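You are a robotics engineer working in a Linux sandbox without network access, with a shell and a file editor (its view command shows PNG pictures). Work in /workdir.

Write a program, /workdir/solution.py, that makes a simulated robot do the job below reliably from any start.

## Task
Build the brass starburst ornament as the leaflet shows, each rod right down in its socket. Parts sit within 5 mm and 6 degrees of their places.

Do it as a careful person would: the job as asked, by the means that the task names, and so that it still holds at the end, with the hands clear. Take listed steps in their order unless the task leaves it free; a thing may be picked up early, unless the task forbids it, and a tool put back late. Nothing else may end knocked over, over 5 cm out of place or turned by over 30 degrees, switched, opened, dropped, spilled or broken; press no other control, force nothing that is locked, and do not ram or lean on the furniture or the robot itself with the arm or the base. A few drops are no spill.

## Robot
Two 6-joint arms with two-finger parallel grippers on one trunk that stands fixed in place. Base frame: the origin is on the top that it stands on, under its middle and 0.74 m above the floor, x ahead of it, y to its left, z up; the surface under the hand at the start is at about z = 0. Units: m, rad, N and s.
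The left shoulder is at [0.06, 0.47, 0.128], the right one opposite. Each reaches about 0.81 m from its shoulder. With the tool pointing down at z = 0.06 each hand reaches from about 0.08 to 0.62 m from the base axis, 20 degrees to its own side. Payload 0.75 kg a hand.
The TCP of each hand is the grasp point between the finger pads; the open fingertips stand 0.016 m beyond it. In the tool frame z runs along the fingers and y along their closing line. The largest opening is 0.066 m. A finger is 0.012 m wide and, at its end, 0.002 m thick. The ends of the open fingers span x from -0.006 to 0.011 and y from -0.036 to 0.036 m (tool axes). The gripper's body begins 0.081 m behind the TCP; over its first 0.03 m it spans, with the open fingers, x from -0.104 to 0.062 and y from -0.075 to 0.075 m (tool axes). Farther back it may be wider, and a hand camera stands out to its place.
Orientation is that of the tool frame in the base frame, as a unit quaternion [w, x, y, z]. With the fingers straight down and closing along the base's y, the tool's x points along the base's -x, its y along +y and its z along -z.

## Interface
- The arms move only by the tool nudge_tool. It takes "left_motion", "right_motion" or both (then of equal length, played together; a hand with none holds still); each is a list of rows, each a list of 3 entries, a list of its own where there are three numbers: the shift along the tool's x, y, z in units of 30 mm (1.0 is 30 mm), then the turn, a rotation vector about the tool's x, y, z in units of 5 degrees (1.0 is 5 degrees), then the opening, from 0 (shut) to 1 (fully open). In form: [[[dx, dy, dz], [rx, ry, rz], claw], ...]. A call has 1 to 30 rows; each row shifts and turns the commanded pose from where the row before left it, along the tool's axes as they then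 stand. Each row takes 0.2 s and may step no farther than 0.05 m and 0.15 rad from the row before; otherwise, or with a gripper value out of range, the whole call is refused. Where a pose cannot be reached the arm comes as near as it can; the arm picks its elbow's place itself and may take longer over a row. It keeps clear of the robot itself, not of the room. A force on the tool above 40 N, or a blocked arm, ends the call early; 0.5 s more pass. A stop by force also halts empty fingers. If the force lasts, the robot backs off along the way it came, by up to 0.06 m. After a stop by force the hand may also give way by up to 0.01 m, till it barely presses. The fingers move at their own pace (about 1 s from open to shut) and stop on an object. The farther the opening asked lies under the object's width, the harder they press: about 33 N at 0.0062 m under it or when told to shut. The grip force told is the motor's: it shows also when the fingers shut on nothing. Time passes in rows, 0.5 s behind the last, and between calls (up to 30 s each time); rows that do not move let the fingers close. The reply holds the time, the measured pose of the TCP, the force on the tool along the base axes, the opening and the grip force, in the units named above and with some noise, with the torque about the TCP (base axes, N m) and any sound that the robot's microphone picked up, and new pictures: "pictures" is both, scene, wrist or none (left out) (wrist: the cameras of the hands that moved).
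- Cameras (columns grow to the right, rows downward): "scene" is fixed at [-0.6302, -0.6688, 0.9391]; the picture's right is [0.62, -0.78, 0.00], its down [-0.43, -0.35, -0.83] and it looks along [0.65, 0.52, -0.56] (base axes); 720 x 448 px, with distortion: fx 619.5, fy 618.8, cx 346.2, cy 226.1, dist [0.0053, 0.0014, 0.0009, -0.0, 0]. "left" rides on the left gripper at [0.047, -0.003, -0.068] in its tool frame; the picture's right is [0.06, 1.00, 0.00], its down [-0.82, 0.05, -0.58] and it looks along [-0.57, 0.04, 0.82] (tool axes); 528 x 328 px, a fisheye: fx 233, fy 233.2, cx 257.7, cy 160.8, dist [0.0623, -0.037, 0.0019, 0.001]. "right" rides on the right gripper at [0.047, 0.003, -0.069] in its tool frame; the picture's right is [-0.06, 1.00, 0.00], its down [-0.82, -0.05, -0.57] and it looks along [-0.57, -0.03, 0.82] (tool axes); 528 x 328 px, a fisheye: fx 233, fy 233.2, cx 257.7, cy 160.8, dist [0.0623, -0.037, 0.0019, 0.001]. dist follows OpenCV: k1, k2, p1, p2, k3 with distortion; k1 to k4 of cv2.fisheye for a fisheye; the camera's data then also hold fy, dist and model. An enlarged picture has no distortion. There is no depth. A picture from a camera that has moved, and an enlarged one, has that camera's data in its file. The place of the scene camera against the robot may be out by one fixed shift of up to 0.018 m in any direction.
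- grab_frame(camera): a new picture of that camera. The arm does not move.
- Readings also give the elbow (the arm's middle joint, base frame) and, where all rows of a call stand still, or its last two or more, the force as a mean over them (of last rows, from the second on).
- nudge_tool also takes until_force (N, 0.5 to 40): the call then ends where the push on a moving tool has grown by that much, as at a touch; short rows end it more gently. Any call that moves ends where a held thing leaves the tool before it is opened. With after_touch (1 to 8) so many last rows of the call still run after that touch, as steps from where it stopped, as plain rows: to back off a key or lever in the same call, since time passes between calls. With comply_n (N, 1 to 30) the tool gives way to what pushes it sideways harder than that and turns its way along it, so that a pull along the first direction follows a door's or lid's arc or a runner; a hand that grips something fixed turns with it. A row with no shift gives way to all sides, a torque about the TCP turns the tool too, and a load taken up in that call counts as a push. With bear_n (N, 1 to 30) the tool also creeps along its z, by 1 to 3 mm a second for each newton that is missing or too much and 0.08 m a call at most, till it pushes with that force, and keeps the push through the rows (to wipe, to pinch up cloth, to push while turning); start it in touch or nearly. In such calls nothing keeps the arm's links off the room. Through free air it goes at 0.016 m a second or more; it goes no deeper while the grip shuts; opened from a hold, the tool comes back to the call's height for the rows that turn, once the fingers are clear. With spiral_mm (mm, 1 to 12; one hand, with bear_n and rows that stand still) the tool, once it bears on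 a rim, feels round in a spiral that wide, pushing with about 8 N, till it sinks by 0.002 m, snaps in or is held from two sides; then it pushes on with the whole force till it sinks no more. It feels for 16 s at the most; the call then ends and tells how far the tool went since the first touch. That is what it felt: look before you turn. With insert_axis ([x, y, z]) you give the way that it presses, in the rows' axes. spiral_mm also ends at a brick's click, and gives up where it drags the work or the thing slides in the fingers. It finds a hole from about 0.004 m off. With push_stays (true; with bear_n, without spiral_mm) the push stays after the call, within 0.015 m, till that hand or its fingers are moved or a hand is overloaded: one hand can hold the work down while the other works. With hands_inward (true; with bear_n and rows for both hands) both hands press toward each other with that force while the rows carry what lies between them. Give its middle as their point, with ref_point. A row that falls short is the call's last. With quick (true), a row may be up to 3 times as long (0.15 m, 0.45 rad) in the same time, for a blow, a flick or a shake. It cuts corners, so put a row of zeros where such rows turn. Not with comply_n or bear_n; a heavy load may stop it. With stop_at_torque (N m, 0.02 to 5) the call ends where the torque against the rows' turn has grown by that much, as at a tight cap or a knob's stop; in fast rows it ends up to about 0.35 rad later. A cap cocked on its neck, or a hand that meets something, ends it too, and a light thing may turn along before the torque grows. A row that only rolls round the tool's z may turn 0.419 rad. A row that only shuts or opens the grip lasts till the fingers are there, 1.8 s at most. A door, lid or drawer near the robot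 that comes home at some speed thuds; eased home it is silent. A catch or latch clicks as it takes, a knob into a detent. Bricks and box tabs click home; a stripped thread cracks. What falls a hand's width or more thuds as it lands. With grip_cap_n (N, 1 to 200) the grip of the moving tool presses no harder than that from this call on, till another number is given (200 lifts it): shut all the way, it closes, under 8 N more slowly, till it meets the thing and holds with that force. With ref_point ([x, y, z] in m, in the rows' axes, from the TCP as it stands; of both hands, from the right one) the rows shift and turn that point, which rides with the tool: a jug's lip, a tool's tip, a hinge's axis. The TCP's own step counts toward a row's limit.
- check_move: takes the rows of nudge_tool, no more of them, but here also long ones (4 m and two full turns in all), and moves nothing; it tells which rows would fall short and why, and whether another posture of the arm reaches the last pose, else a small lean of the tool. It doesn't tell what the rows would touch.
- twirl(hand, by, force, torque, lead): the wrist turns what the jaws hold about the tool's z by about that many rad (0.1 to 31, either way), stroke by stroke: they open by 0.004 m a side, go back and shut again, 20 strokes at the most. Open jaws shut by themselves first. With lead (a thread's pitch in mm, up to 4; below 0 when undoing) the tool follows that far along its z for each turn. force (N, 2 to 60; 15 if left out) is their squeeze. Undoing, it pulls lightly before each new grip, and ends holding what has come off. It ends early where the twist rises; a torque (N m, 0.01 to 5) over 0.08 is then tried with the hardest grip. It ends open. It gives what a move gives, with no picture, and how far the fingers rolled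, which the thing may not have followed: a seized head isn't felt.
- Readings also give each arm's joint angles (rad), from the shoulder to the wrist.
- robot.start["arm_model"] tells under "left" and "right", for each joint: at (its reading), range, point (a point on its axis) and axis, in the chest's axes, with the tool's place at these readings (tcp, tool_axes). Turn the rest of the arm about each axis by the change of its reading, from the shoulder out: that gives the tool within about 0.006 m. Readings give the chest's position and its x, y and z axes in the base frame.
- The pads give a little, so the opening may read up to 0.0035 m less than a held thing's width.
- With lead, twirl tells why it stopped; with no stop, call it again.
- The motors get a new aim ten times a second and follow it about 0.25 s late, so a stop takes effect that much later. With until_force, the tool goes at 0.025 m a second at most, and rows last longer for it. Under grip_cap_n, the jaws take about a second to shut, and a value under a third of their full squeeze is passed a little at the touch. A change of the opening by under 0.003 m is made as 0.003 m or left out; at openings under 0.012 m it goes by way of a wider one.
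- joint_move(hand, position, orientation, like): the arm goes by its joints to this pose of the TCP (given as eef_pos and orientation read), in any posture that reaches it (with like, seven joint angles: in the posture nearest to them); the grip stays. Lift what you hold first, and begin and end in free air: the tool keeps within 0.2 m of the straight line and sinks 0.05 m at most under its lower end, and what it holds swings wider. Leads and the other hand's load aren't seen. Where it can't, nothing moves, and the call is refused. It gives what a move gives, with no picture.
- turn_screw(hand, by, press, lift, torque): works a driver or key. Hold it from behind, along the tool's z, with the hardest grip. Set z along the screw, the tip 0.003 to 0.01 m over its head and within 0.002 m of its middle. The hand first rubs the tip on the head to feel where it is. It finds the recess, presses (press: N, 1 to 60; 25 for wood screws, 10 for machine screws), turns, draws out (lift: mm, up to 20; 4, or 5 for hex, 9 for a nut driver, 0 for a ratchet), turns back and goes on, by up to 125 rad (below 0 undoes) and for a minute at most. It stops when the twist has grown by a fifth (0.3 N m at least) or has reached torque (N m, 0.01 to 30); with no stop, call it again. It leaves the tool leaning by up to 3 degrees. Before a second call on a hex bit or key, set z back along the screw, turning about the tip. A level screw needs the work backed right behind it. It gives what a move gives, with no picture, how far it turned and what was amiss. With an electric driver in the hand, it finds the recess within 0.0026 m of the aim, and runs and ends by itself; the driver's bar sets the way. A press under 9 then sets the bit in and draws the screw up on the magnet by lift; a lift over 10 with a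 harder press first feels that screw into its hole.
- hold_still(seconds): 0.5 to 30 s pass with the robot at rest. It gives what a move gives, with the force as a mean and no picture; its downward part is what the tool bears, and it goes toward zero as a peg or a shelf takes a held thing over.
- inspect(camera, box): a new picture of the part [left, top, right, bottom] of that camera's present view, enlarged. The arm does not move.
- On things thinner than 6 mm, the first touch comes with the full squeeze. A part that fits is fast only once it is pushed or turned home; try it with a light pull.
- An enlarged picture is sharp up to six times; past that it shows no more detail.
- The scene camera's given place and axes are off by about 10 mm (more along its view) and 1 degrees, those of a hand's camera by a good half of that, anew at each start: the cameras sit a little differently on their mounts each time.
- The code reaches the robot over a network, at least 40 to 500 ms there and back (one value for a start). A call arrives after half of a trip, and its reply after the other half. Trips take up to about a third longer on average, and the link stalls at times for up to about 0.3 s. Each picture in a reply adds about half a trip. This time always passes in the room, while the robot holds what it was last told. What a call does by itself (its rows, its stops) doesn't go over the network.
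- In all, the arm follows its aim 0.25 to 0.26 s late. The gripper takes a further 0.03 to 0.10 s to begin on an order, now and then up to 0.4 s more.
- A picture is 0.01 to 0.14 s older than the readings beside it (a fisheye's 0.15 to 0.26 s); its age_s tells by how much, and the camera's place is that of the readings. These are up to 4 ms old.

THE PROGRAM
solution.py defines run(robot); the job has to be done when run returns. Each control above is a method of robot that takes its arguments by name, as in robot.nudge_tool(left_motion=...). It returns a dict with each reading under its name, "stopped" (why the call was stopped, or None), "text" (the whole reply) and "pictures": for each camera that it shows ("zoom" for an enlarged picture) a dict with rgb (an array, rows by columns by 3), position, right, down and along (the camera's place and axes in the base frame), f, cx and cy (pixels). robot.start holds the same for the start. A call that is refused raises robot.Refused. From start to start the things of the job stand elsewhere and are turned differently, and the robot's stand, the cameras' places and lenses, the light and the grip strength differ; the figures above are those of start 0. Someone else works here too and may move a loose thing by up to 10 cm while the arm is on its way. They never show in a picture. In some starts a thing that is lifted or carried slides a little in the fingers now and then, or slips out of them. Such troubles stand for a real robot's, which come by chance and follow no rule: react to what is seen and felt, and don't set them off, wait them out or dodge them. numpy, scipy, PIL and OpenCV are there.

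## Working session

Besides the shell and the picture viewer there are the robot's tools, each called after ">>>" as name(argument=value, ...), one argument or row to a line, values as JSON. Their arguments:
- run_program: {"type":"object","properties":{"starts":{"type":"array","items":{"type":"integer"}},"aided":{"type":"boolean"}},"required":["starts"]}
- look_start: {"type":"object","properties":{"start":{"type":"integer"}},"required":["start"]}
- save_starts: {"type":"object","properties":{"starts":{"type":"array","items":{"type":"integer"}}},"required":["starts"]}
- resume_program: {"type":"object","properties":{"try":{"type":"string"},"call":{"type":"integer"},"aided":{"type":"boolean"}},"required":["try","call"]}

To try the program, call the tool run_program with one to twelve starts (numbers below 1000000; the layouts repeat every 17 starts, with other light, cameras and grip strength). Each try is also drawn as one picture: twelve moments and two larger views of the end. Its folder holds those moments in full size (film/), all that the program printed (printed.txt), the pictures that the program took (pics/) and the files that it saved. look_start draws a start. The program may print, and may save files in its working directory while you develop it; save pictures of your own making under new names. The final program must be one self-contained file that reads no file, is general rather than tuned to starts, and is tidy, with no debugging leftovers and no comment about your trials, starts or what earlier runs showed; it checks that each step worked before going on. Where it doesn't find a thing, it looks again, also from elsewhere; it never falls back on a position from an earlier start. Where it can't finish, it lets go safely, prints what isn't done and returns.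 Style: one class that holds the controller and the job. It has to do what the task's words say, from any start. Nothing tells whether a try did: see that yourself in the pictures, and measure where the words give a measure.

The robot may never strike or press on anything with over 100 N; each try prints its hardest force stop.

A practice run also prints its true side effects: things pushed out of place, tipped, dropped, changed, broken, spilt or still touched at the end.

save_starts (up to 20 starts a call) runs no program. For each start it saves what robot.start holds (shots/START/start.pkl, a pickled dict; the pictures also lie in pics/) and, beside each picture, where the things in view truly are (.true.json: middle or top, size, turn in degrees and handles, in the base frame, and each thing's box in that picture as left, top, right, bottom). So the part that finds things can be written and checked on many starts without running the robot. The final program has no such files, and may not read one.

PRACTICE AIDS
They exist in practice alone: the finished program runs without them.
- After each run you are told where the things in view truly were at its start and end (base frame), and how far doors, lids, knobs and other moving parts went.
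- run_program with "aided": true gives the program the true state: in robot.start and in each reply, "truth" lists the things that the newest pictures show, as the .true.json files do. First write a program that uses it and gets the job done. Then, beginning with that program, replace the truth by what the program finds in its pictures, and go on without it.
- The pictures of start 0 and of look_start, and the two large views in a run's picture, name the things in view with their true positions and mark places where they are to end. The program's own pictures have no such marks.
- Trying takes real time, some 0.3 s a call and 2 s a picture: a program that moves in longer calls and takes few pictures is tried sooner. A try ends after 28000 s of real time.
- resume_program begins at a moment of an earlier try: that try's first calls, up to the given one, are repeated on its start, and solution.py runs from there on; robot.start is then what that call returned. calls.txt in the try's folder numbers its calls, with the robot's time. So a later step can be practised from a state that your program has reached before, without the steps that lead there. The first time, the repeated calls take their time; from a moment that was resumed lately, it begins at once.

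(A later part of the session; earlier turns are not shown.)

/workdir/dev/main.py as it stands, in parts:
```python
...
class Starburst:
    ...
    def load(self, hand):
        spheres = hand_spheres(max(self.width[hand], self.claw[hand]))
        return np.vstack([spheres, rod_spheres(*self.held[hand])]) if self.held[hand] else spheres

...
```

>>> run_program(
  starts=[111,112,113,114,115,116,117,118,2041,5009,70013,312345],
)

```text
start 111: the program ran to its end; ended at 900 s after 560 calls; force stops 0; side effects: none; picture: runs/024_start111/film.png
truly, at the start (base frame, m): starburst stand middle [0.199, 0.012, 0.076], turned 110.0 degrees; long gold-tipped rod middle [0.349, 0.365, 0.083], turned -88.0 degrees; black-tipped rod middle [0.286, 0.418, 0.071], turned -88.0 degrees; black-tipped rod middle [0.291, 0.306, 0.071], turned -88.0 degrees; black-tipped rod middle [0.353, 0.253, 0.071], turned -88.0 degrees; black-tipped rod middle [0.258, -0.297, 0.071], turned -103.0 degrees; black-tipped rod middle [0.329, -0.256, 0.071], turned -103.0 degrees; black-tipped rod middle [0.304, -0.365, 0.071], turned -103.0 degrees; short white-tipped rod middle [0.289, 0.362, 0.058], turned -88.0 degrees; short white-tipped rod middle [0.346, 0.421, 0.058], turned -88.0 degrees; short white-tipped rod middle [0.351, 0.309, 0.058], turned -88.0 degrees; short white-tipped rod middle [0.27, -0.243, 0.058], turned -103.0 degrees; short white-tipped rod middle [0.234, -0.407, 0.058], turned -103.0 degrees; short white-tipped rod middle [0.317, -0.31, 0.058], turned -103.0 degrees; oak rod block middle [0.32, 0.336, 0.02], turned -88.0 degrees; oak rod block middle [0.281, -0.331, 0.02], turned -103.0 degrees
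truly, at the end (base frame, m): starburst stand middle [0.199, 0.012, 0.076], turned 110.0 degrees; long gold-tipped rod middle [0.201, 0.01, 0.204], turned -114.0 degrees; black-tipped rod middle [0.185, 0.05, 0.182], turned -143.0 degrees; black-tipped rod middle [0.159, 0.019, 0.182], turned -172.0 degrees; black-tipped rod middle [0.224, 0.043, 0.182], turned -139.0 degrees; black-tipped rod middle [0.212, -0.026, 0.182], turned -51.0 degrees; black-tipped rod middle [0.172, -0.018, 0.182], turned -62.0 degrees; black-tipped rod middle [0.238, 0.006, 0.182], turned -109.0 degrees; short white-tipped rod middle [0.255, 0.032, 0.149], turned -66.0 degrees; short white-tipped rod middle [0.153, 0.05, 0.149], turned 68.0 degrees; short white-tipped rod middle [0.209, 0.071, 0.149], turned -54.0 degrees; short white-tipped rod middle [0.188, -0.046, 0.149], turned 17.0 degrees; short white-tipped rod middle [0.142, -0.008, 0.149], turned -49.0 degrees; short white-tipped rod middle [0.244, -0.026, 0.149], turned -110.0 degrees; oak rod block middle [0.281, -0.331, 0.02], turned -103.0 degrees; oak rod block middle [0.32, 0.336, 0.02], turned -88.0 degrees
Done: all 13 rods are set.

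start 112: the program ran to its end; ended at 1173 s after 627 calls; force stops 0; side effects: none; picture: runs/024_start112/film.png
truly, at the start (base frame, m): starburst stand middle [0.257, 0.084, 0.076], turned 76.0 degrees; long gold-tipped rod middle [0.396, 0.367, 0.083], turned -88.0 degrees; black-tipped rod middle [0.334, 0.421, 0.071], turned -88.0 degrees; black-tipped rod middle [0.338, 0.309, 0.071], turned -88.0 degrees; black-tipped rod middle [0.4, 0.255, 0.071], turned -88.0 degrees; black-tipped rod middle [0.32, -0.29, 0.071], turned -102.0 degrees; black-tipped rod middle [0.39, -0.248, 0.071], turned -102.0 degrees; black-tipped rod middle [0.367, -0.357, 0.071], turned -102.0 degrees; short white-tipped rod middle [0.336, 0.365, 0.058], turned -88.0 degrees; short white-tipped rod middle [0.394, 0.423, 0.058], turned -88.0 degrees; short white-tipped rod middle [0.398, 0.311, 0.058], turned -88.0 degrees; short white-tipped rod middle [0.332, -0.235, 0.058], turned -102.0 degrees; short white-tipped rod middle [0.297, -0.4, 0.058], turned -102.0 degrees; short white-tipped rod middle [0.379, -0.302, 0.058], turned -102.0 degrees; oak rod block middle [0.367, 0.338, 0.02], turned -88.0 degrees; oak rod block middle [0.344, -0.324, 0.02], turned -102.0 degrees
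truly, at the end (base frame, m): starburst stand middle [0.257, 0.084, 0.076], turned 76.0 degrees; long gold-tipped rod middle [0.259, 0.085, 0.204], turned -116.0 degrees; black-tipped rod middle [0.227, 0.112, 0.182], turned -111.0 degrees; black-tipped rod middle [0.295, 0.095, 0.182], turned -68.0 degrees; black-tipped rod middle [0.267, 0.123, 0.182], turned -95.0 degrees; black-tipped rod middle [0.218, 0.073, 0.182], turned -81.0 degrees; black-tipped rod middle [0.247, 0.046, 0.182], turned -70.0 degrees; black-tipped rod middle [0.285, 0.056, 0.182], turned -95.0 degrees; short white-tipped rod middle [0.24, 0.142, 0.149], turned 86.0 degrees; short white-tipped rod middle [0.298, 0.127, 0.149], turned -82.0 degrees; short white-tipped rod middle [0.199, 0.099, 0.149], turned -165.0 degrees; short white-tipped rod middle [0.314, 0.07, 0.149], turned 65.0 degrees; short white-tipped rod middle [0.273, 0.027, 0.149], turned -102.0 degrees; short white-tipped rod middle [0.215, 0.041, 0.149], turned -6.0 degrees; oak rod block middle [0.344, -0.324, 0.02], turned -102.0 degrees; oak rod block middle [0.367, 0.338, 0.02], turned -88.0 degrees
Setback: the rod would not go in as it was held
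Done: all 13 rods are set.

start 113: the program ran to its end; ended at 885 s after 520 calls; force stops 0; side effects: none; picture: runs/024_start113/film.png
truly, at the start (base frame, m): starburst stand middle [0.131, 0.044, 0.076], turned 4.0 degrees; long gold-tipped rod middle [0.241, 0.355, 0.083], turned -98.0 degrees; black-tipped rod middle [0.19, 0.419, 0.071], turned -98.0 degrees; black-tipped rod middle [0.174, 0.308, 0.071], turned -98.0 degrees; black-tipped rod middle [0.225, 0.244, 0.071], turned -98.0 degrees; black-tipped rod middle [0.168, -0.3, 0.071], turned -66.0 degrees; black-tipped rod middle [0.2, -0.224, 0.071], turned -66.0 degrees; black-tipped rod middle [0.246, -0.326, 0.071], turned -66.0 degrees; short white-tipped rod middle [0.182, 0.363, 0.058], turned -98.0 degrees; short white-tipped rod middle [0.249, 0.41, 0.058], turned -98.0 degrees; short white-tipped rod middle [0.233, 0.299, 0.058], turned -98.0 degrees; short white-tipped rod middle [0.145, -0.249, 0.058], turned -66.0 degrees; short white-tipped rod middle [0.215, -0.402, 0.058], turned -66.0 degrees; short white-tipped rod middle [0.223, -0.275, 0.058], turned -66.0 degrees; starburst leaflet middle [0.434, 0.367, 0.133], turned -88.0 degrees; oak rod block middle [0.208, 0.331, 0.02], turned -98.0 degrees
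truly, at the end (base frame, m): starburst stand middle [0.131, 0.044, 0.076], turned 4.0 degrees; long gold-tipped rod middle [0.133, 0.046, 0.204], turned -3.0 degrees; black-tipped rod middle [0.149, 0.08, 0.182], turned -25.0 degrees; black-tipped rod middle [0.171, 0.047, 0.182], turned -24.0 degrees; black-tipped rod middle [0.109, 0.078, 0.182], turned -51.0 degrees; black-tipped rod middle [0.153, 0.011, 0.182], turned -48.0 degrees; black-tipped rod middle [0.114, 0.008, 0.182], turned -33.0 degrees; black-tipped rod middle [0.091, 0.041, 0.182], turned -34.0 degrees; short white-tipped rod middle [0.127, 0.104, 0.149], turned 163.0 degrees; short white-tipped rod middle [0.078, 0.071, 0.149], turned -128.0 degrees; short white-tipped rod middle [0.181, 0.077, 0.149], turned 178.0 degrees; short white-tipped rod middle [0.135, -0.015, 0.149], turned -122.0 degrees; short white-tipped rod middle [0.082, 0.011, 0.149], turned -58.0 degrees; short white-tipped rod middle [0.185, 0.018, 0.149], turned -70.0 degrees; starburst leaflet middle [0.434, 0.367, 0.133], turned -88.0 degrees; oak rod block middle [0.208, 0.331, 0.02], turned -98.0 degrees
Done: all 13 rods are set.

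start 114: the program ran to its end; ended at 936 s after 562 calls; force stops 0; side effects: none; picture: runs/024_start114/film.png
truly, at the start (base frame, m): starburst stand middle [0.279, 0.096, 0.076], turned -98.0 degrees; long gold-tipped rod middle [0.317, 0.355, 0.083], turned -96.0 degrees; black-tipped rod middle [0.263, 0.417, 0.071], turned -96.0 degrees; black-tipped rod middle [0.251, 0.305, 0.071], turned -96.0 degrees; black-tipped rod middle [0.305, 0.243, 0.071], turned -96.0 degrees; black-tipped rod middle [0.29, -0.278, 0.071], turned -96.0 degrees; black-tipped rod middle [0.355, -0.228, 0.071], turned -96.0 degrees; black-tipped rod middle [0.344, -0.34, 0.071], turned -96.0 degrees; short white-tipped rod middle [0.257, 0.361, 0.058], turned -96.0 degrees; short white-tipped rod middle [0.323, 0.41, 0.058], turned -96.0 degrees; short white-tipped rod middle [0.311, 0.299, 0.058], turned -96.0 degrees; short white-tipped rod middle [0.295, -0.222, 0.058], turned -96.0 degrees; short white-tipped rod middle [0.278, -0.389, 0.058], turned -96.0 degrees; short white-tipped rod middle [0.349, -0.284, 0.058], turned -96.0 degrees; oak rod block middle [0.284, 0.33, 0.02], turned -96.0 degrees; oak rod block middle [0.317, -0.309, 0.02], turned -96.0 degrees
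truly, at the end (base frame, m): starburst stand middle [0.279, 0.096, 0.076], turned -98.0 degrees; long gold-tipped rod middle [0.281, 0.099, 0.204], turned -121.0 degrees; black-tipped rod middle [0.286, 0.136, 0.182], turned -158.0 degrees; black-tipped rod middle [0.317, 0.111, 0.182], turned 112.0 degrees; black-tipped rod middle [0.248, 0.121, 0.182], turned 178.0 degrees; black-tipped rod middle [0.242, 0.081, 0.182], turned -75.0 degrees; black-tipped rod middle [0.274, 0.057, 0.182], turned -97.0 degrees; black-tipped rod middle [0.311, 0.071, 0.182], turned -73.0 degrees; short white-tipped rod middle [0.257, 0.151, 0.149], turned -164.0 degrees; short white-tipped rod middle [0.316, 0.143, 0.149], turned -82.0 degrees; short white-tipped rod middle [0.221, 0.105, 0.149], turned -164.0 degrees; short white-tipped rod middle [0.338, 0.087, 0.149], turned 68.0 degrees; short white-tipped rod middle [0.302, 0.041, 0.149], turned -115.0 degrees; short white-tipped rod middle [0.242, 0.05, 0.149], turned -18.0 degrees; oak rod block middle [0.284, 0.33, 0.02], turned -96.0 degrees; oak rod block middle [0.317, -0.309, 0.02], turned -96.0 degrees
Done: all 13 rods are set.

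start 115: the program ran to its end; ended at 897 s after 568 calls; force stops 0; side effects: none; picture: runs/024_start115/film.png
truly, at the start (base frame, m): starburst stand middle [0.284, 0.097, 0.076], turned -133.0 degrees; long gold-tipped rod middle [0.332, 0.356, 0.083], turned -113.0 degrees; black-tipped rod middle [0.299, 0.431, 0.071], turned -113.0 degrees; black-tipped rod middle [0.255, 0.328, 0.071], turned -113.0 degrees; black-tipped rod middle [0.288, 0.253, 0.071], turned -113.0 degrees; black-tipped rod middle [0.28, -0.314, 0.071], turned -73.0 degrees; black-tipped rod middle [0.321, -0.244, 0.071], turned -73.0 degrees; black-tipped rod middle [0.353, -0.351, 0.071], turned -73.0 degrees; short white-tipped rod middle [0.277, 0.379, 0.058], turned -113.0 degrees; short white-tipped rod middle [0.354, 0.407, 0.058], turned -113.0 degrees; short white-tipped rod middle [0.31, 0.304, 0.058], turned -113.0 degrees; short white-tipped rod middle [0.264, -0.261, 0.058], turned -73.0 degrees; short white-tipped rod middle [0.312, -0.422, 0.058], turned -73.0 degrees; short white-tipped rod middle [0.337, -0.297, 0.058], turned -73.0 degrees; oak rod block middle [0.317, -0.333, 0.02], turned -73.0 degrees; oak rod block middle [0.293, 0.342, 0.02], turned -113.0 degrees
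truly, at the end (base frame, m): starburst stand middle [0.284, 0.097, 0.076], turned -133.0 degrees; long gold-tipped rod middle [0.285, 0.096, 0.204], turned -141.0 degrees; black-tipped rod middle [0.273, 0.136, 0.182], turned -130.0 degrees; black-tipped rod middle [0.245, 0.106, 0.182], turned 92.0 degrees; black-tipped rod middle [0.311, 0.126, 0.182], turned 178.0 degrees; black-tipped rod middle [0.296, 0.059, 0.182], turned -54.0 degrees; black-tipped rod middle [0.257, 0.067, 0.182], turned -50.0 degrees; black-tipped rod middle [0.323, 0.087, 0.182], turned -96.0 degrees; short white-tipped rod middle [0.341, 0.114, 0.149], turned -43.0 degrees; short white-tipped rod middle [0.241, 0.138, 0.149], turned 104.0 degrees; short white-tipped rod middle [0.298, 0.154, 0.149], turned -64.0 degrees; short white-tipped rod middle [0.327, 0.056, 0.149], turned -112.0 degrees; short white-tipped rod middle [0.227, 0.079, 0.149], turned 48.0 degrees; short white-tipped rod middle [0.27, 0.039, 0.149], turned -77.0 degrees; oak rod block middle [0.293, 0.342, 0.02], turned -113.0 degrees; oak rod block middle [0.316, -0.333, 0.02], turned -73.0 degrees
Done: all 13 rods are set.

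start 116: the program ran to its end; ended at 832 s after 570 calls; force stops 0; side effects: none; picture: runs/024_start116/film.png
truly, at the start (base frame, m): starburst stand middle [0.268, -0.011, 0.076], turned -111.0 degrees; long gold-tipped rod middle [0.323, 0.36, 0.083], turned -95.0 degrees; black-tipped rod middle [0.269, 0.422, 0.071], turned -95.0 degrees; black-tipped rod middle [0.258, 0.31, 0.071], turned -95.0 degrees; black-tipped rod middle [0.313, 0.249, 0.071], turned -95.0 degrees; black-tipped rod middle [0.284, -0.285, 0.071], turned -86.0 degrees; black-tipped rod middle [0.34, -0.225, 0.071], turned -86.0 degrees; black-tipped rod middle [0.347, -0.337, 0.071], turned -86.0 degrees; short white-tipped rod middle [0.264, 0.366, 0.058], turned -95.0 degrees; short white-tipped rod middle [0.328, 0.416, 0.058], turned -95.0 degrees; short white-tipped rod middle [0.318, 0.305, 0.058], turned -95.0 degrees; short white-tipped rod middle [0.28, -0.229, 0.058], turned -86.0 degrees; short white-tipped rod middle [0.291, -0.397, 0.058], turned -86.0 degrees; short white-tipped rod middle [0.343, -0.281, 0.058], turned -86.0 degrees; oak rod block middle [0.316, -0.311, 0.02], turned -86.0 degrees; oak rod block middle [0.291, 0.335, 0.02], turned -95.0 degrees
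truly, at the end (base frame, m): starburst stand middle [0.268, -0.011, 0.076], turned -111.0 degrees; long gold-tipped rod middle [0.266, -0.012, 0.204], turned 89.0 degrees; black-tipped rod middle [0.283, 0.027, 0.182], turned -78.0 degrees; black-tipped rod middle [0.308, -0.005, 0.182], turned 79.0 degrees; black-tipped rod middle [0.242, 0.02, 0.182], turned -175.0 degrees; black-tipped rod middle [0.228, -0.017, 0.182], turned -83.0 degrees; black-tipped rod middle [0.253, -0.048, 0.182], turned -60.0 degrees; black-tipped rod middle [0.292, -0.043, 0.182], turned -137.0 degrees; short white-tipped rod middle [0.259, 0.048, 0.149], turned -120.0 degrees; short white-tipped rod middle [0.213, 0.011, 0.149], turned 176.0 degrees; short white-tipped rod middle [0.315, 0.026, 0.149], turned -174.0 degrees; short white-tipped rod middle [0.221, -0.048, 0.149], turned -57.0 degrees; short white-tipped rod middle [0.323, -0.032, 0.149], turned -97.0 degrees; short white-tipped rod middle [0.277, -0.07, 0.149], turned -130.0 degrees; oak rod block middle [0.291, 0.335, 0.02], turned -95.0 degrees; oak rod block middle [0.315, -0.311, 0.02], turned -86.0 degrees
Done: all 13 rods are set.

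start 117: the program ran to its end; ended at 824 s after 553 calls; force stops 0; side effects: none; picture: runs/024_start117/film.png
truly, at the start (base frame, m): starburst stand middle [0.302, 0.04, 0.076], turned 140.0 degrees; long gold-tipped rod middle [0.385, 0.321, 0.083], turned -91.0 degrees; black-tipped rod middle [0.326, 0.378, 0.071], turned -91.0 degrees; black-tipped rod middle [0.323, 0.266, 0.071], turned -91.0 degrees; black-tipped rod middle [0.382, 0.209, 0.071], turned -91.0 degrees; black-tipped rod middle [0.336, -0.348, 0.071], turned -96.0 degrees; black-tipped rod middle [0.401, -0.298, 0.071], turned -96.0 degrees; black-tipped rod middle [0.389, -0.41, 0.071], turned -96.0 degrees; short white-tipped rod middle [0.325, 0.322, 0.058], turned -91.0 degrees; short white-tipped rod middle [0.386, 0.377, 0.058], turned -91.0 degrees; short white-tipped rod middle [0.383, 0.265, 0.058], turned -91.0 degrees; short white-tipped rod middle [0.342, -0.292, 0.058], turned -96.0 degrees; short white-tipped rod middle [0.324, -0.459, 0.058], turned -96.0 degrees; short white-tipped rod middle [0.395, -0.354, 0.058], turned -96.0 degrees; oak rod block middle [0.354, 0.294, 0.02], turned -91.0 degrees; oak rod block middle [0.363, -0.379, 0.02], turned -96.0 degrees
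truly, at the end (base frame, m): starburst stand middle [0.302, 0.04, 0.076], turned 140.0 degrees; long gold-tipped rod middle [0.302, 0.042, 0.204], turned -116.0 degrees; black-tipped rod middle [0.309, 0.08, 0.182], turned -95.0 degrees; black-tipped rod middle [0.271, 0.066, 0.182], turned -156.0 degrees; black-tipped rod middle [0.339, 0.053, 0.182], turned -65.0 degrees; black-tipped rod middle [0.264, 0.027, 0.182], turned -64.0 degrees; black-tipped rod middle [0.295, 0.001, 0.182], turned -69.0 degrees; black-tipped rod middle [0.332, 0.015, 0.182], turned -75.0 degrees; short white-tipped rod middle [0.243, 0.05, 0.149], turned -154.0 degrees; short white-tipped rod middle [0.281, 0.096, 0.149], turned -112.0 degrees; short white-tipped rod middle [0.34, 0.086, 0.149], turned -67.0 degrees; short white-tipped rod middle [0.36, 0.029, 0.149], turned -46.0 degrees; short white-tipped rod middle [0.322, -0.016, 0.149], turned -78.0 degrees; short white-tipped rod middle [0.264, -0.006, 0.149], turned -26.0 degrees; oak rod block middle [0.354, 0.294, 0.02], turned -91.0 degrees; oak rod block middle [0.363, -0.379, 0.02], turned -96.0 degrees
Done: all 13 rods are set.

start 118: the program ran to its end; ended at 1314 s after 726 calls; force stops 0; side effects: none; picture: runs/024_start118/film.png
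truly, at the start (base frame, m): starburst stand middle [0.295, 0.102, 0.076], turned 170.0 degrees; long gold-tipped rod middle [0.331, 0.364, 0.083], turned -82.0 degrees; black-tipped rod middle [0.264, 0.412, 0.071], turned -82.0 degrees; black-tipped rod middle [0.279, 0.301, 0.071], turned -82.0 degrees; black-tipped rod middle [0.346, 0.253, 0.071], turned -82.0 degrees; black-tipped rod middle [0.237, -0.286, 0.071], turned -93.0 degrees; black-tipped rod middle [0.3, -0.233, 0.071], turned -93.0 degrees; black-tipped rod middle [0.294, -0.345, 0.071], turned -93.0 degrees; short white-tipped rod middle [0.272, 0.356, 0.058], turned -82.0 degrees; short white-tipped rod middle [0.324, 0.42, 0.058], turned -82.0 degrees; short white-tipped rod middle [0.338, 0.309, 0.058], turned -82.0 degrees; short white-tipped rod middle [0.24, -0.23, 0.058], turned -93.0 degrees; short white-tipped rod middle [0.231, -0.398, 0.058], turned -93.0 degrees; short white-tipped rod middle [0.297, -0.289, 0.058], turned -93.0 degrees; oak rod block middle [0.305, 0.332, 0.02], turned -82.0 degrees; oak rod block middle [0.266, -0.315, 0.02], turned -93.0 degrees
truly, at the end (base frame, m): starburst stand middle [0.295, 0.102, 0.076], turned 170.0 degrees; long gold-tipped rod middle [0.296, 0.103, 0.204], turned 38.0 degrees; black-tipped rod middle [0.282, 0.14, 0.182], turned -147.0 degrees; black-tipped rod middle [0.321, 0.133, 0.182], turned -111.0 degrees; black-tipped rod middle [0.256, 0.11, 0.182], turned -173.0 degrees; black-tipped rod middle [0.269, 0.071, 0.182], turned -47.0 degrees; black-tipped rod middle [0.308, 0.064, 0.182], turned -61.0 degrees; black-tipped rod middle [0.335, 0.096, 0.182], turned -107.0 degrees; short white-tipped rod middle [0.249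, 0.141, 0.149], turned -153.0 degrees; short white-tipped rod middle [0.306, 0.161, 0.149], turned -53.0 degrees; short white-tipped rod middle [0.351, 0.123, 0.149], turned -57.0 degrees; short white-tipped rod middle [0.284, 0.044, 0.149], turned -136.0 degrees; short white-tipped rod middle [0.34, 0.064, 0.149], turned -144.0 degrees; short white-tipped rod middle [0.239, 0.083, 0.149], turned -48.0 degrees; oak rod block middle [0.266, -0.315, 0.02], turned -93.0 degrees; oak rod block middle [0.305, 0.332, 0.02], turned -82.0 degrees
Setback: stopped in row 6 (left hand): the held thing left the tool; the commanded pose is now the measured one
Setback: a fallen rod had to be moved into the open first
Done: all 13 rods are set.

start 2041: the program ran to its end; ended at 1352 s after 854 calls; force stops 1, the hardest at 42 N; side effects: none; picture: runs/024_start2041/film.png
truly, at the start (base frame, m): starburst stand middle [0.227, 0.057, 0.076], turned -147.0 degrees; long gold-tipped rod middle [0.394, 0.351, 0.083], turned -99.0 degrees; black-tipped rod middle [0.343, 0.415, 0.071], turned -99.0 degrees; black-tipped rod middle [0.326, 0.305, 0.071], turned -99.0 degrees; black-tipped rod middle [0.377, 0.24, 0.071], turned -99.0 degrees; black-tipped rod middle [0.314, -0.282, 0.071], turned -105.0 degrees; black-tipped rod middle [0.387, -0.244, 0.071], turned -105.0 degrees; black-tipped rod middle [0.357, -0.352, 0.071], turned -105.0 degrees; short white-tipped rod middle [0.335, 0.36, 0.058], turned -99.0 degrees; short white-tipped rod middle [0.403, 0.406, 0.058], turned -99.0 degrees; short white-tipped rod middle [0.385, 0.295, 0.058], turned -99.0 degrees; short white-tipped rod middle [0.329, -0.228, 0.058], turned -105.0 degrees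; short white-tipped rod middle [0.285, -0.39, 0.058], turned -105.0 degrees; short white-tipped rod middle [0.372, -0.298, 0.058], turned -105.0 degrees; oak rod block middle [0.36, 0.328, 0.02], turned -99.0 degrees; oak rod block middle [0.336, -0.317, 0.02], turned -105.0 degrees
truly, at the end (base frame, m): starburst stand middle [0.228, 0.124, 0.076], turned -149.0 degrees; long gold-tipped rod middle [0.229, 0.124, 0.204], turned -128.0 degrees; black-tipped rod middle [0.262, 0.145, 0.182], turned -134.0 degrees; black-tipped rod middle [0.192, 0.143, 0.182], turned -153.0 degrees; black-tipped rod middle [0.227, 0.164, 0.182], turned -151.0 degrees; black-tipped rod middle [0.229, 0.084, 0.182], turned -95.0 degrees; black-tipped rod middle [0.193, 0.104, 0.182], turned -79.0 degrees; black-tipped rod middle [0.263, 0.104, 0.182], turned -87.0 degrees; short white-tipped rod middle [0.168, 0.123, 0.149], turned 168.0 degrees; short white-tipped rod middle [0.257, 0.176, 0.149], turned -70.0 degrees; short white-tipped rod middle [0.287, 0.125, 0.149], turned -66.0 degrees; short white-tipped rod middle [0.259, 0.074, 0.149], turned -119.0 degrees; short white-tipped rod middle [0.197, 0.175, 0.149], turned -141.0 degrees; short white-tipped rod middle [0.199, 0.072, 0.149], turned -24.0 degrees; oak rod block middle [0.338, -0.316, 0.02], turned -105.0 degrees; oak rod block middle [0.36, 0.328, 0.02], turned -99.0 degrees
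Setback: the rod would not go in as it was held
Setback: stopped in row 1 (right hand): the force on the tool passed its limit at 42 N (the readings are from after the stop); the commanded pose is now the measured one
Done: all 13 rods are set.

start 5009: the program ran to its end; ended at 800 s after 527 calls; force stops 0; side effects: none; picture: runs/024_start5009/film.png
truly, at the start (base frame, m): starburst stand middle [0.131, 0.044, 0.076], turned 4.0 degrees; long gold-tipped rod middle [0.241, 0.355, 0.083], turned -98.0 degrees; black-tipped rod middle [0.19, 0.419, 0.071], turned -98.0 degrees; black-tipped rod middle [0.174, 0.308, 0.071], turned -98.0 degrees; black-tipped rod middle [0.225, 0.244, 0.071], turned -98.0 degrees; black-tipped rod middle [0.168, -0.3, 0.071], turned -66.0 degrees; black-tipped rod middle [0.2, -0.224, 0.071], turned -66.0 degrees; black-tipped rod middle [0.246, -0.326, 0.071], turned -66.0 degrees; short white-tipped rod middle [0.182, 0.363, 0.058], turned -98.0 degrees; short white-tipped rod middle [0.249, 0.41, 0.058], turned -98.0 degrees; short white-tipped rod middle [0.233, 0.299, 0.058], turned -98.0 degrees; short white-tipped rod middle [0.145, -0.249, 0.058], turned -66.0 degrees; short white-tipped rod middle [0.215, -0.402, 0.058], turned -66.0 degrees; short white-tipped rod middle [0.223, -0.275, 0.058], turned -66.0 degrees; starburst leaflet middle [0.434, 0.367, 0.133], turned -88.0 degrees; oak rod block middle [0.208, 0.331, 0.02], turned -98.0 degrees
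truly, at the end (base frame, m): starburst stand middle [0.131, 0.044, 0.076], turned 4.0 degrees; long gold-tipped rod middle [0.132, 0.043, 0.204], turned -3.0 degrees; black-tipped rod middle [0.148, 0.08, 0.182], turned -30.0 degrees; black-tipped rod middle [0.171, 0.046, 0.182], turned -23.0 degrees; black-tipped rod middle [0.109, 0.078, 0.182], turned -107.0 degrees; black-tipped rod middle [0.154, 0.011, 0.182], turned -24.0 degrees; black-tipped rod middle [0.114, 0.008, 0.182], turned -39.0 degrees; black-tipped rod middle [0.091, 0.041, 0.182], turned -34.0 degrees; short white-tipped rod middle [0.127, 0.104, 0.149], turned 160.0 degrees; short white-tipped rod middle [0.077, 0.07, 0.149], turned -139.0 degrees; short white-tipped rod middle [0.181, 0.077, 0.149], turned 174.0 degrees; short white-tipped rod middle [0.135, -0.015, 0.149], turned -122.0 degrees; short white-tipped rod middle [0.082, 0.011, 0.149], turned -57.0 degrees; short white-tipped rod middle [0.185, 0.018, 0.149], turned -75.0 degrees; starburst leaflet middle [0.434, 0.367, 0.133], turned -88.0 degrees; oak rod block middle [0.207, -0.313, 0.02], turned -66.0 degrees
Done: all 13 rods are set.

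start 70013: the program ran to its end; ended at 892 s after 584 calls; force stops 0; side effects: none; picture: runs/024_start70013/film.png
truly, at the start (base frame, m): starburst stand middle [0.163, -0.003, 0.076], turned -44.0 degrees; long gold-tipped rod middle [0.347, 0.365, 0.083], turned -93.0 degrees; black-tipped rod middle [0.291, 0.424, 0.071], turned -93.0 degrees; black-tipped rod middle [0.285, 0.312, 0.071], turned -93.0 degrees; black-tipped rod middle [0.342, 0.253, 0.071], turned -93.0 degrees; black-tipped rod middle [0.249, -0.278, 0.071], turned -91.0 degrees; black-tipped rod middle [0.309, -0.222, 0.071], turned -91.0 degrees; black-tipped rod middle [0.308, -0.334, 0.071], turned -91.0 degrees; short white-tipped rod middle [0.288, 0.368, 0.058], turned -93.0 degrees; short white-tipped rod middle [0.35, 0.421, 0.058], turned -93.0 degrees; short white-tipped rod middle [0.345, 0.309, 0.058], turned -93.0 degrees; short white-tipped rod middle [0.249, -0.222, 0.058], turned -91.0 degrees; short white-tipped rod middle [0.248, -0.39, 0.058], turned -91.0 degrees; short white-tipped rod middle [0.309, -0.278, 0.058], turned -91.0 degrees; oak rod block middle [0.316, 0.338, 0.02], turned -93.0 degrees; oak rod block middle [0.278, -0.306, 0.02], turned -91.0 degrees
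truly, at the end (base frame, m): starburst stand middle [0.163, -0.003, 0.076], turned -44.0 degrees; long gold-tipped rod middle [0.163, -0.006, 0.204], turned -119.0 degrees; black-tipped rod middle [0.202, 0.008, 0.182], turned -123.0 degrees; black-tipped rod middle [0.134, 0.025, 0.182], turned -122.0 degrees; black-tipped rod middle [0.173, 0.036, 0.182], turned -95.0 degrees; black-tipped rod middle [0.153, -0.042, 0.182], turned -59.0 degrees; black-tipped rod middle [0.191, -0.031, 0.182], turned -127.0 degrees; black-tipped rod middle [0.124, -0.014, 0.182], turned -69.0 degrees; short white-tipped rod middle [0.105, 0.011, 0.149], turned 131.0 degrees; short white-tipped rod middle [0.204, 0.04, 0.149], turned -67.0 degrees; short white-tipped rod middle [0.146, 0.054, 0.149], turned 60.0 degrees; short white-tipped rod middle [0.122, -0.047, 0.149], turned -30.0 degrees; short white-tipped rod middle [0.221, -0.017, 0.149], turned -76.0 degrees; short white-tipped rod middle [0.18, -0.06, 0.149], turned -124.0 degrees; oak rod block middle [0.278, -0.306, 0.02], turned -91.0 degrees; oak rod block middle [0.316, 0.338, 0.02], turned -93.0 degrees
Done: all 13 rods are set.

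start 312345: the program ran to its end; ended at 855 s after 565 calls; force stops 0; side effects: none; picture: runs/024_start312345/film.png
truly, at the start (base frame, m): starburst stand middle [0.28, 0.086, 0.076], turned 131.0 degrees; long gold-tipped rod middle [0.334, 0.368, 0.083], turned -81.0 degrees; black-tipped rod middle [0.266, 0.414, 0.071], turned -81.0 degrees; black-tipped rod middle [0.283, 0.303, 0.071], turned -81.0 degrees; black-tipped rod middle [0.351, 0.257, 0.071], turned -81.0 degrees; black-tipped rod middle [0.286, -0.304, 0.071], turned -103.0 degrees; black-tipped rod middle [0.357, -0.263, 0.071], turned -103.0 degrees; black-tipped rod middle [0.332, -0.372, 0.071], turned -103.0 degrees; short white-tipped rod middle [0.275, 0.359, 0.058], turned -81.0 degrees; short white-tipped rod middle [0.325, 0.423, 0.058], turned -81.0 degrees; short white-tipped rod middle [0.343, 0.313, 0.058], turned -81.0 degrees; short white-tipped rod middle [0.298, -0.25, 0.058], turned -103.0 degrees; short white-tipped rod middle [0.261, -0.413, 0.058], turned -103.0 degrees; short white-tipped rod middle [0.344, -0.317, 0.058], turned -103.0 degrees; oak rod block middle [0.309, 0.336, 0.02], turned -81.0 degrees; oak rod block middle [0.309, -0.338, 0.02], turned -103.0 degrees
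truly, at the end (base frame, m): starburst stand middle [0.28, 0.086, 0.076], turned 131.0 degrees; long gold-tipped rod middle [0.281, 0.085, 0.204], turned -119.0 degrees; black-tipped rod middle [0.32, 0.093, 0.182], turned -67.0 degrees; black-tipped rod middle [0.293, 0.124, 0.182], turned -121.0 degrees; black-tipped rod middle [0.254, 0.116, 0.182], turned -75.0 degrees; black-tipped rod middle [0.241, 0.078, 0.182], turned -99.0 degrees; black-tipped rod middle [0.268, 0.048, 0.182], turned -60.0 degrees; black-tipped rod middle [0.307, 0.056, 0.182], turned -89.0 degrees; short white-tipped rod middle [0.269, 0.144, 0.149], turned -54.0 degrees; short white-tipped rod middle [0.325, 0.125, 0.149], turned -79.0 degrees; short white-tipped rod middle [0.224, 0.104, 0.149], turned -162.0 degrees; short white-tipped rod middle [0.337, 0.067, 0.149], turned 71.0 degrees; short white-tipped rod middle [0.293, 0.027, 0.149], turned -94.0 degrees; short white-tipped rod middle [0.235, 0.047, 0.149], turned -26.0 degrees; oak rod block middle [0.309, 0.336, 0.02], turned -81.0 degrees; oak rod block middle [0.309, -0.338, 0.02], turned -103.0 degrees
Done: all 13 rods are set.
```

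```bash
cd /workdir; ls runs | tail -15; ls runs/024_start2041; cat runs/024_start2041/printed.txt | tail -20; wc -l runs/024_start2041/calls.txt; diff solution.py dev/clean_023.py && echo same
```

```text
023_start108
023_start109
023_start110
024_start111
024_start112
024_start113
024_start114
024_start115
024_start116
024_start117
024_start118
024_start2041
024_start312345
024_start5009
024_start70013
calls.txt
film
film.png
pics
printed.txt
solution.py
Setback: the rod would not go in as it was held
Setback: stopped in row 1 (right hand): the force on the tool passed its limit at 42 N (the readings are from after the stop); the commanded pose is now the measured one
Done: all 13 rods are set.
854 runs/024_start2041/calls.txt
same
```

View /workdir/runs/024_start2041/film.png

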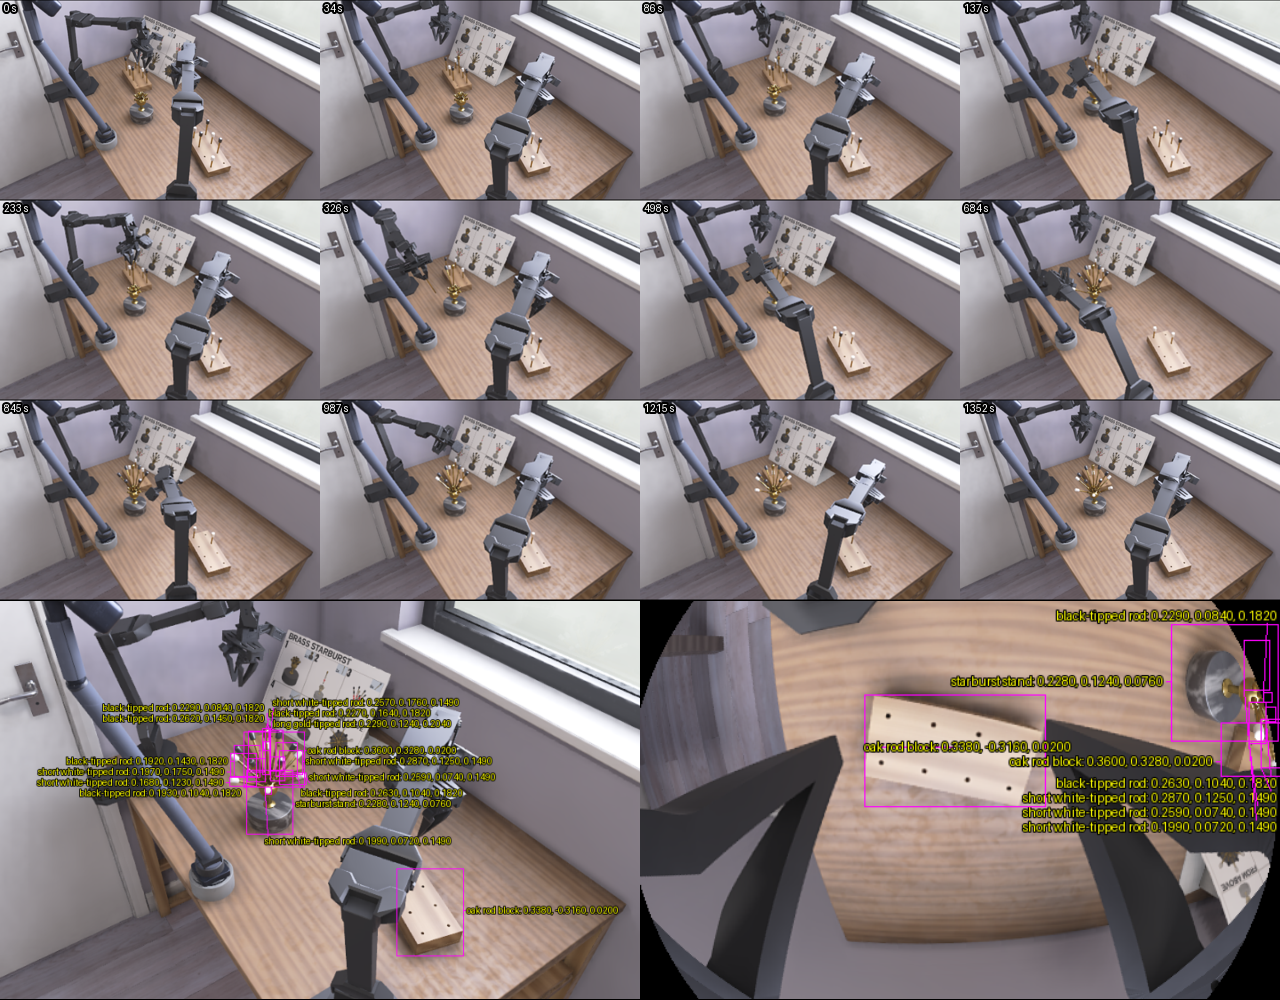

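```bash
cd /workdir; head -c 3000 runs/024_start2041/calls.txt; echo; grep -n -i "stop" runs/024_start2041/calls.txt | cut -c1-250 | head -40; ls runs/024_start2041/pics | wc -l; ls runs/024_start2041/pics | head -20; ls runs/024_start2041/film
```

```text
1 1.2 s joint_move
2 2.8 s joint_move
3 4.5 s nudge_tool
4 5.8 s nudge_tool
5 6.0 s inspect
6 8.0 s nudge_tool
7 9.7 s nudge_tool
8 9.9 s inspect
9 12.3 s nudge_tool
10 13.8 s nudge_tool
11 14.0 s inspect
12 15.8 s nudge_tool
13 17.5 s nudge_tool
14 17.7 s inspect
15 19.8 s nudge_tool
16 21.3 s nudge_tool
17 21.5 s inspect
18 23.4 s nudge_tool
19 25.1 s nudge_tool
20 25.4 s inspect
21 27.7 s nudge_tool
22 29.2 s nudge_tool
23 29.4 s inspect
24 31.2 s nudge_tool
25 32.9 s nudge_tool
26 33.1 s inspect
27 33.6 s grab_frame
28 34.0 s grab_frame
29 34.3 s grab_frame
30 37.0 s nudge_tool
31 37.2 s inspect
32 39.2 s nudge_tool
33 39.4 s inspect
34 46.3 s nudge_tool
35 52.5 s nudge_tool
36 52.6 s inspect
37 53.6 s grab_frame
38 53.9 s grab_frame
39 54.2 s grab_frame
40 57.1 s nudge_tool
41 57.3 s inspect
42 64.6 s nudge_tool
43 69.5 s nudge_tool
44 69.7 s inspect
45 76.7 s nudge_tool
46 78.8 s nudge_tool
47 79.0 s inspect
48 86.2 s nudge_tool
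49 88.9 s nudge_tool
50 89.1 s grab_frame
51 92.2 s nudge_tool
52 92.4 s grab_frame
53 102.8 s nudge_tool
54 103.1 s inspect
55 108.4 s nudge_tool
56 108.6 s inspect
57 115.5 s nudge_tool
58 115.7 s inspect
59 124.1 s nudge_tool
60 125.0 s nudge_tool
61 130.0 s nudge_tool
62 130.2 s inspect
63 137.4 s nudge_tool
64 140.7 s nudge_tool
65 140.9 s inspect
66 148.3 s nudge_tool
67 155.2 s nudge_tool
68 158.1 s nudge_tool
69 158.3 s inspect
70 165.3 s nudge_tool
71 171.8 s nudge_tool
72 172.0 s inspect
73 178.9 s nudge_tool
74 184.6 s nudge_tool
75 184.8 s inspect
76 191.6 s nudge_tool
77 191.8 s inspect
78 197.1 s nudge_tool
79 197.3 s inspect
80 205.7 s nudge_tool
81 208.6 s nudge_tool
82 211.7 s nudge_tool
83 211.9 s inspect
84 213.9 s nudge_tool
85 214.1 s inspect
86 215.7 s nudge_tool
87 216.6 s nudge_tool
88 218.3 s nudge_tool
89 221.0 s nudge_tool
90 221.2 s inspect
91 226.8 s nudge_tool
92 226.9 s inspect
93 227.3 s inspect
94 229.0 s nudge_tool
95 229.2 s inspect
96 229.6 s inspect
97 230.7 s nudge_tool
98 231.6 s nudge_tool
99 232.5 s nudge_tool
100 233.4 s nudge_tool
101 234.3 s nudge_tool
102 235.2 s nudge_tool
103 236.2 s nudge_tool
104 237.1 s nudge_tool
105 238.0 s nudge_tool
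106 238.9 s nudge_tool
107 239.8 s nudge_tool
108 240.7 s nudge_tool
109 242.2 s nudge_tool
110 243.4 s nudge_tool
111 244.5 s nudge_tool
112 245.8 s nudge_tool
113 247.1 s nudge_tool
114 248.8 s nudge_tool
115 250.3 s nudge_tool
116 250.5 s inspect
117 259.0 s nudge_tool
118 259.2 s inspect
119 261.1 s nudge_tool
120 261.3 s inspect
121 262.9 s nudge_tool
122 263.8 s nudge_tool
123 264.7 s nudge_tool
124 265.6 s nudge_tool
125 266.5 s nudge_tool
126 267.4 s nudge_tool
127 269.2 s nudge_tool
128 272.0 s nudge_tool
129 272.2 s inspect
130 275.9 s nudge_tool
131 276.1 s inspect
132 276.5 s inspect
133 278.7 s nudge_tool
134 278.9 s inspect
135 279.3 s inspect
136 280.4 s nudge_tool
137 281.3 s nudge_tool
138 282.8 s nudge_tool
139 283.9 s nudge_tool
140 285.1 s nudge_tool
141 286.4 s nudge_tool
142 287.7 s nudge_tool
143 289.2 s nudge_t
444
000_left.json
000_left.png
000_right.json
000_right.png
000_scene.json
000_scene.png
006_zoom.json
006_zoom.png
009_zoom.json
009_zoom.png
013_zoom.json
013_zoom.png
017_zoom.json
017_zoom.png
020_zoom.json
020_zoom.png
024_zoom.json
024_zoom.png
028_zoom.json
028_zoom.png
00_0s.png
01_34s.png
02_86s.png
03_137s.png
04_233s.png
05_326s.png
06_498s.png
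07_684s.png
08_845s.png
09_987s.png
10_1215s.png
11_1352s.png
```

```bash
cd /workdir; ls runs/024_start2041/pics | grep png | head -40; python3 - <<'E'
import json,glob
for f in sorted(glob.glob('runs/024_start2041/pics/*.json'))[:32]:
    d=json.load(open(f)); print(f.split('/')[-1], [round(x,3) for x in d.get('position',[0,0,0])], [round(x,2) for x in d.get('along',[0,0,0])])
E
```

```text
000_left.png
000_right.png
000_scene.png
006_zoom.png
009_zoom.png
013_zoom.png
017_zoom.png
020_zoom.png
024_zoom.png
028_zoom.png
031_zoom.png
032_scene.png
033_left.png
034_right.png
036_zoom.png
039_zoom.png
044_zoom.png
045_scene.png
046_left.png
047_right.png
049_zoom.png
053_zoom.png
058_zoom.png
062_left.png
065_left.png
068_zoom.png
071_zoom.png
074_zoom.png
079_zoom.png
083_zoom.png
089_zoom.png
093_zoom.png
097_zoom.png
099_zoom.png
102_zoom.png
107_zoom.png
109_zoom.png
115_zoom.png
117_zoom.png
118_zoom.png
000_left.json [0.263, 0.169, 0.309] [0.56, 0.04, -0.83]
000_right.json [0.289, -0.102, 0.308] [0.56, -0.05, -0.83]
000_scene.json [-0.287, -0.84, 0.989] [0.42, 0.64, -0.64]
006_zoom.json [0.237, 0.267, 0.386] [0.4, 0.03, -0.92]
009_zoom.json [0.237, 0.218, 0.387] [0.4, 0.03, -0.92]
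013_zoom.json [0.236, 0.287, 0.387] [0.4, 0.03, -0.91]
017_zoom.json [0.237, 0.318, 0.387] [0.4, 0.03, -0.91]
020_zoom.json [0.237, -0.268, 0.386] [0.4, -0.03, -0.92]
024_zoom.json [0.238, -0.218, 0.386] [0.4, -0.04, -0.92]
028_zoom.json [0.237, -0.288, 0.387] [0.41, -0.03, -0.91]
031_zoom.json [0.237, -0.319, 0.387] [0.41, -0.04, -0.91]
032_scene.json [-0.287, -0.84, 0.989] [0.42, 0.64, -0.64]
033_left.json [0.236, 0.319, 0.387] [0.4, 0.04, -0.91]
034_right.json [0.236, -0.319, 0.387] [0.41, -0.04, -0.91]
036_zoom.json [0.259, 0.198, 0.35] [0.36, -0.39, -0.85]
039_zoom.json [0.246, 0.168, 0.327] [0.36, -0.34, -0.87]
044_zoom.json [0.096, 0.092, 0.318] [0.46, 0.27, -0.85]
045_scene.json [-0.287, -0.84, 0.989] [0.42, 0.64, -0.64]
046_left.json [0.096, 0.092, 0.318] [0.46, 0.27, -0.85]
047_right.json [0.236, -0.32, 0.387] [0.4, -0.04, -0.91]
049_zoom.json [0.132, 0.094, 0.36] [0.06, 0.39, -0.92]
053_zoom.json [0.07, 0.012, 0.269] [0.77, 0.6, -0.22]
058_zoom.json [0.333, 0.215, 0.318] [-0.72, -0.25, -0.64]
062_left.json [0.229, 0.271, 0.395] [0.81, 0.21, -0.55]
065_left.json [0.23, 0.211, 0.367] [0.9, 0.4, -0.17]
068_zoom.json [0.241, 0.32, 0.387] [0.41, 0.1, -0.91]
071_zoom.json [0.251, 0.206, 0.297] [0.59, 0.74, -0.31]
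074_zoom.json [0.452, 0.354, 0.355] [-0.58, 0.18, -0.79]
079_zoom.json [0.191, -0.033, 0.306] [0.43, 0.74, -0.52]
083_zoom.json [0.077, 0.091, 0.324] [0.47, -0.2, -0.86]
089_zoom.json [0.05, 0.089, 0.306] [0.81, -0.14, -0.58]
093_zoom.json [0.254, 0.052, 0.358] [-0.36, 0.05, -0.93]
```

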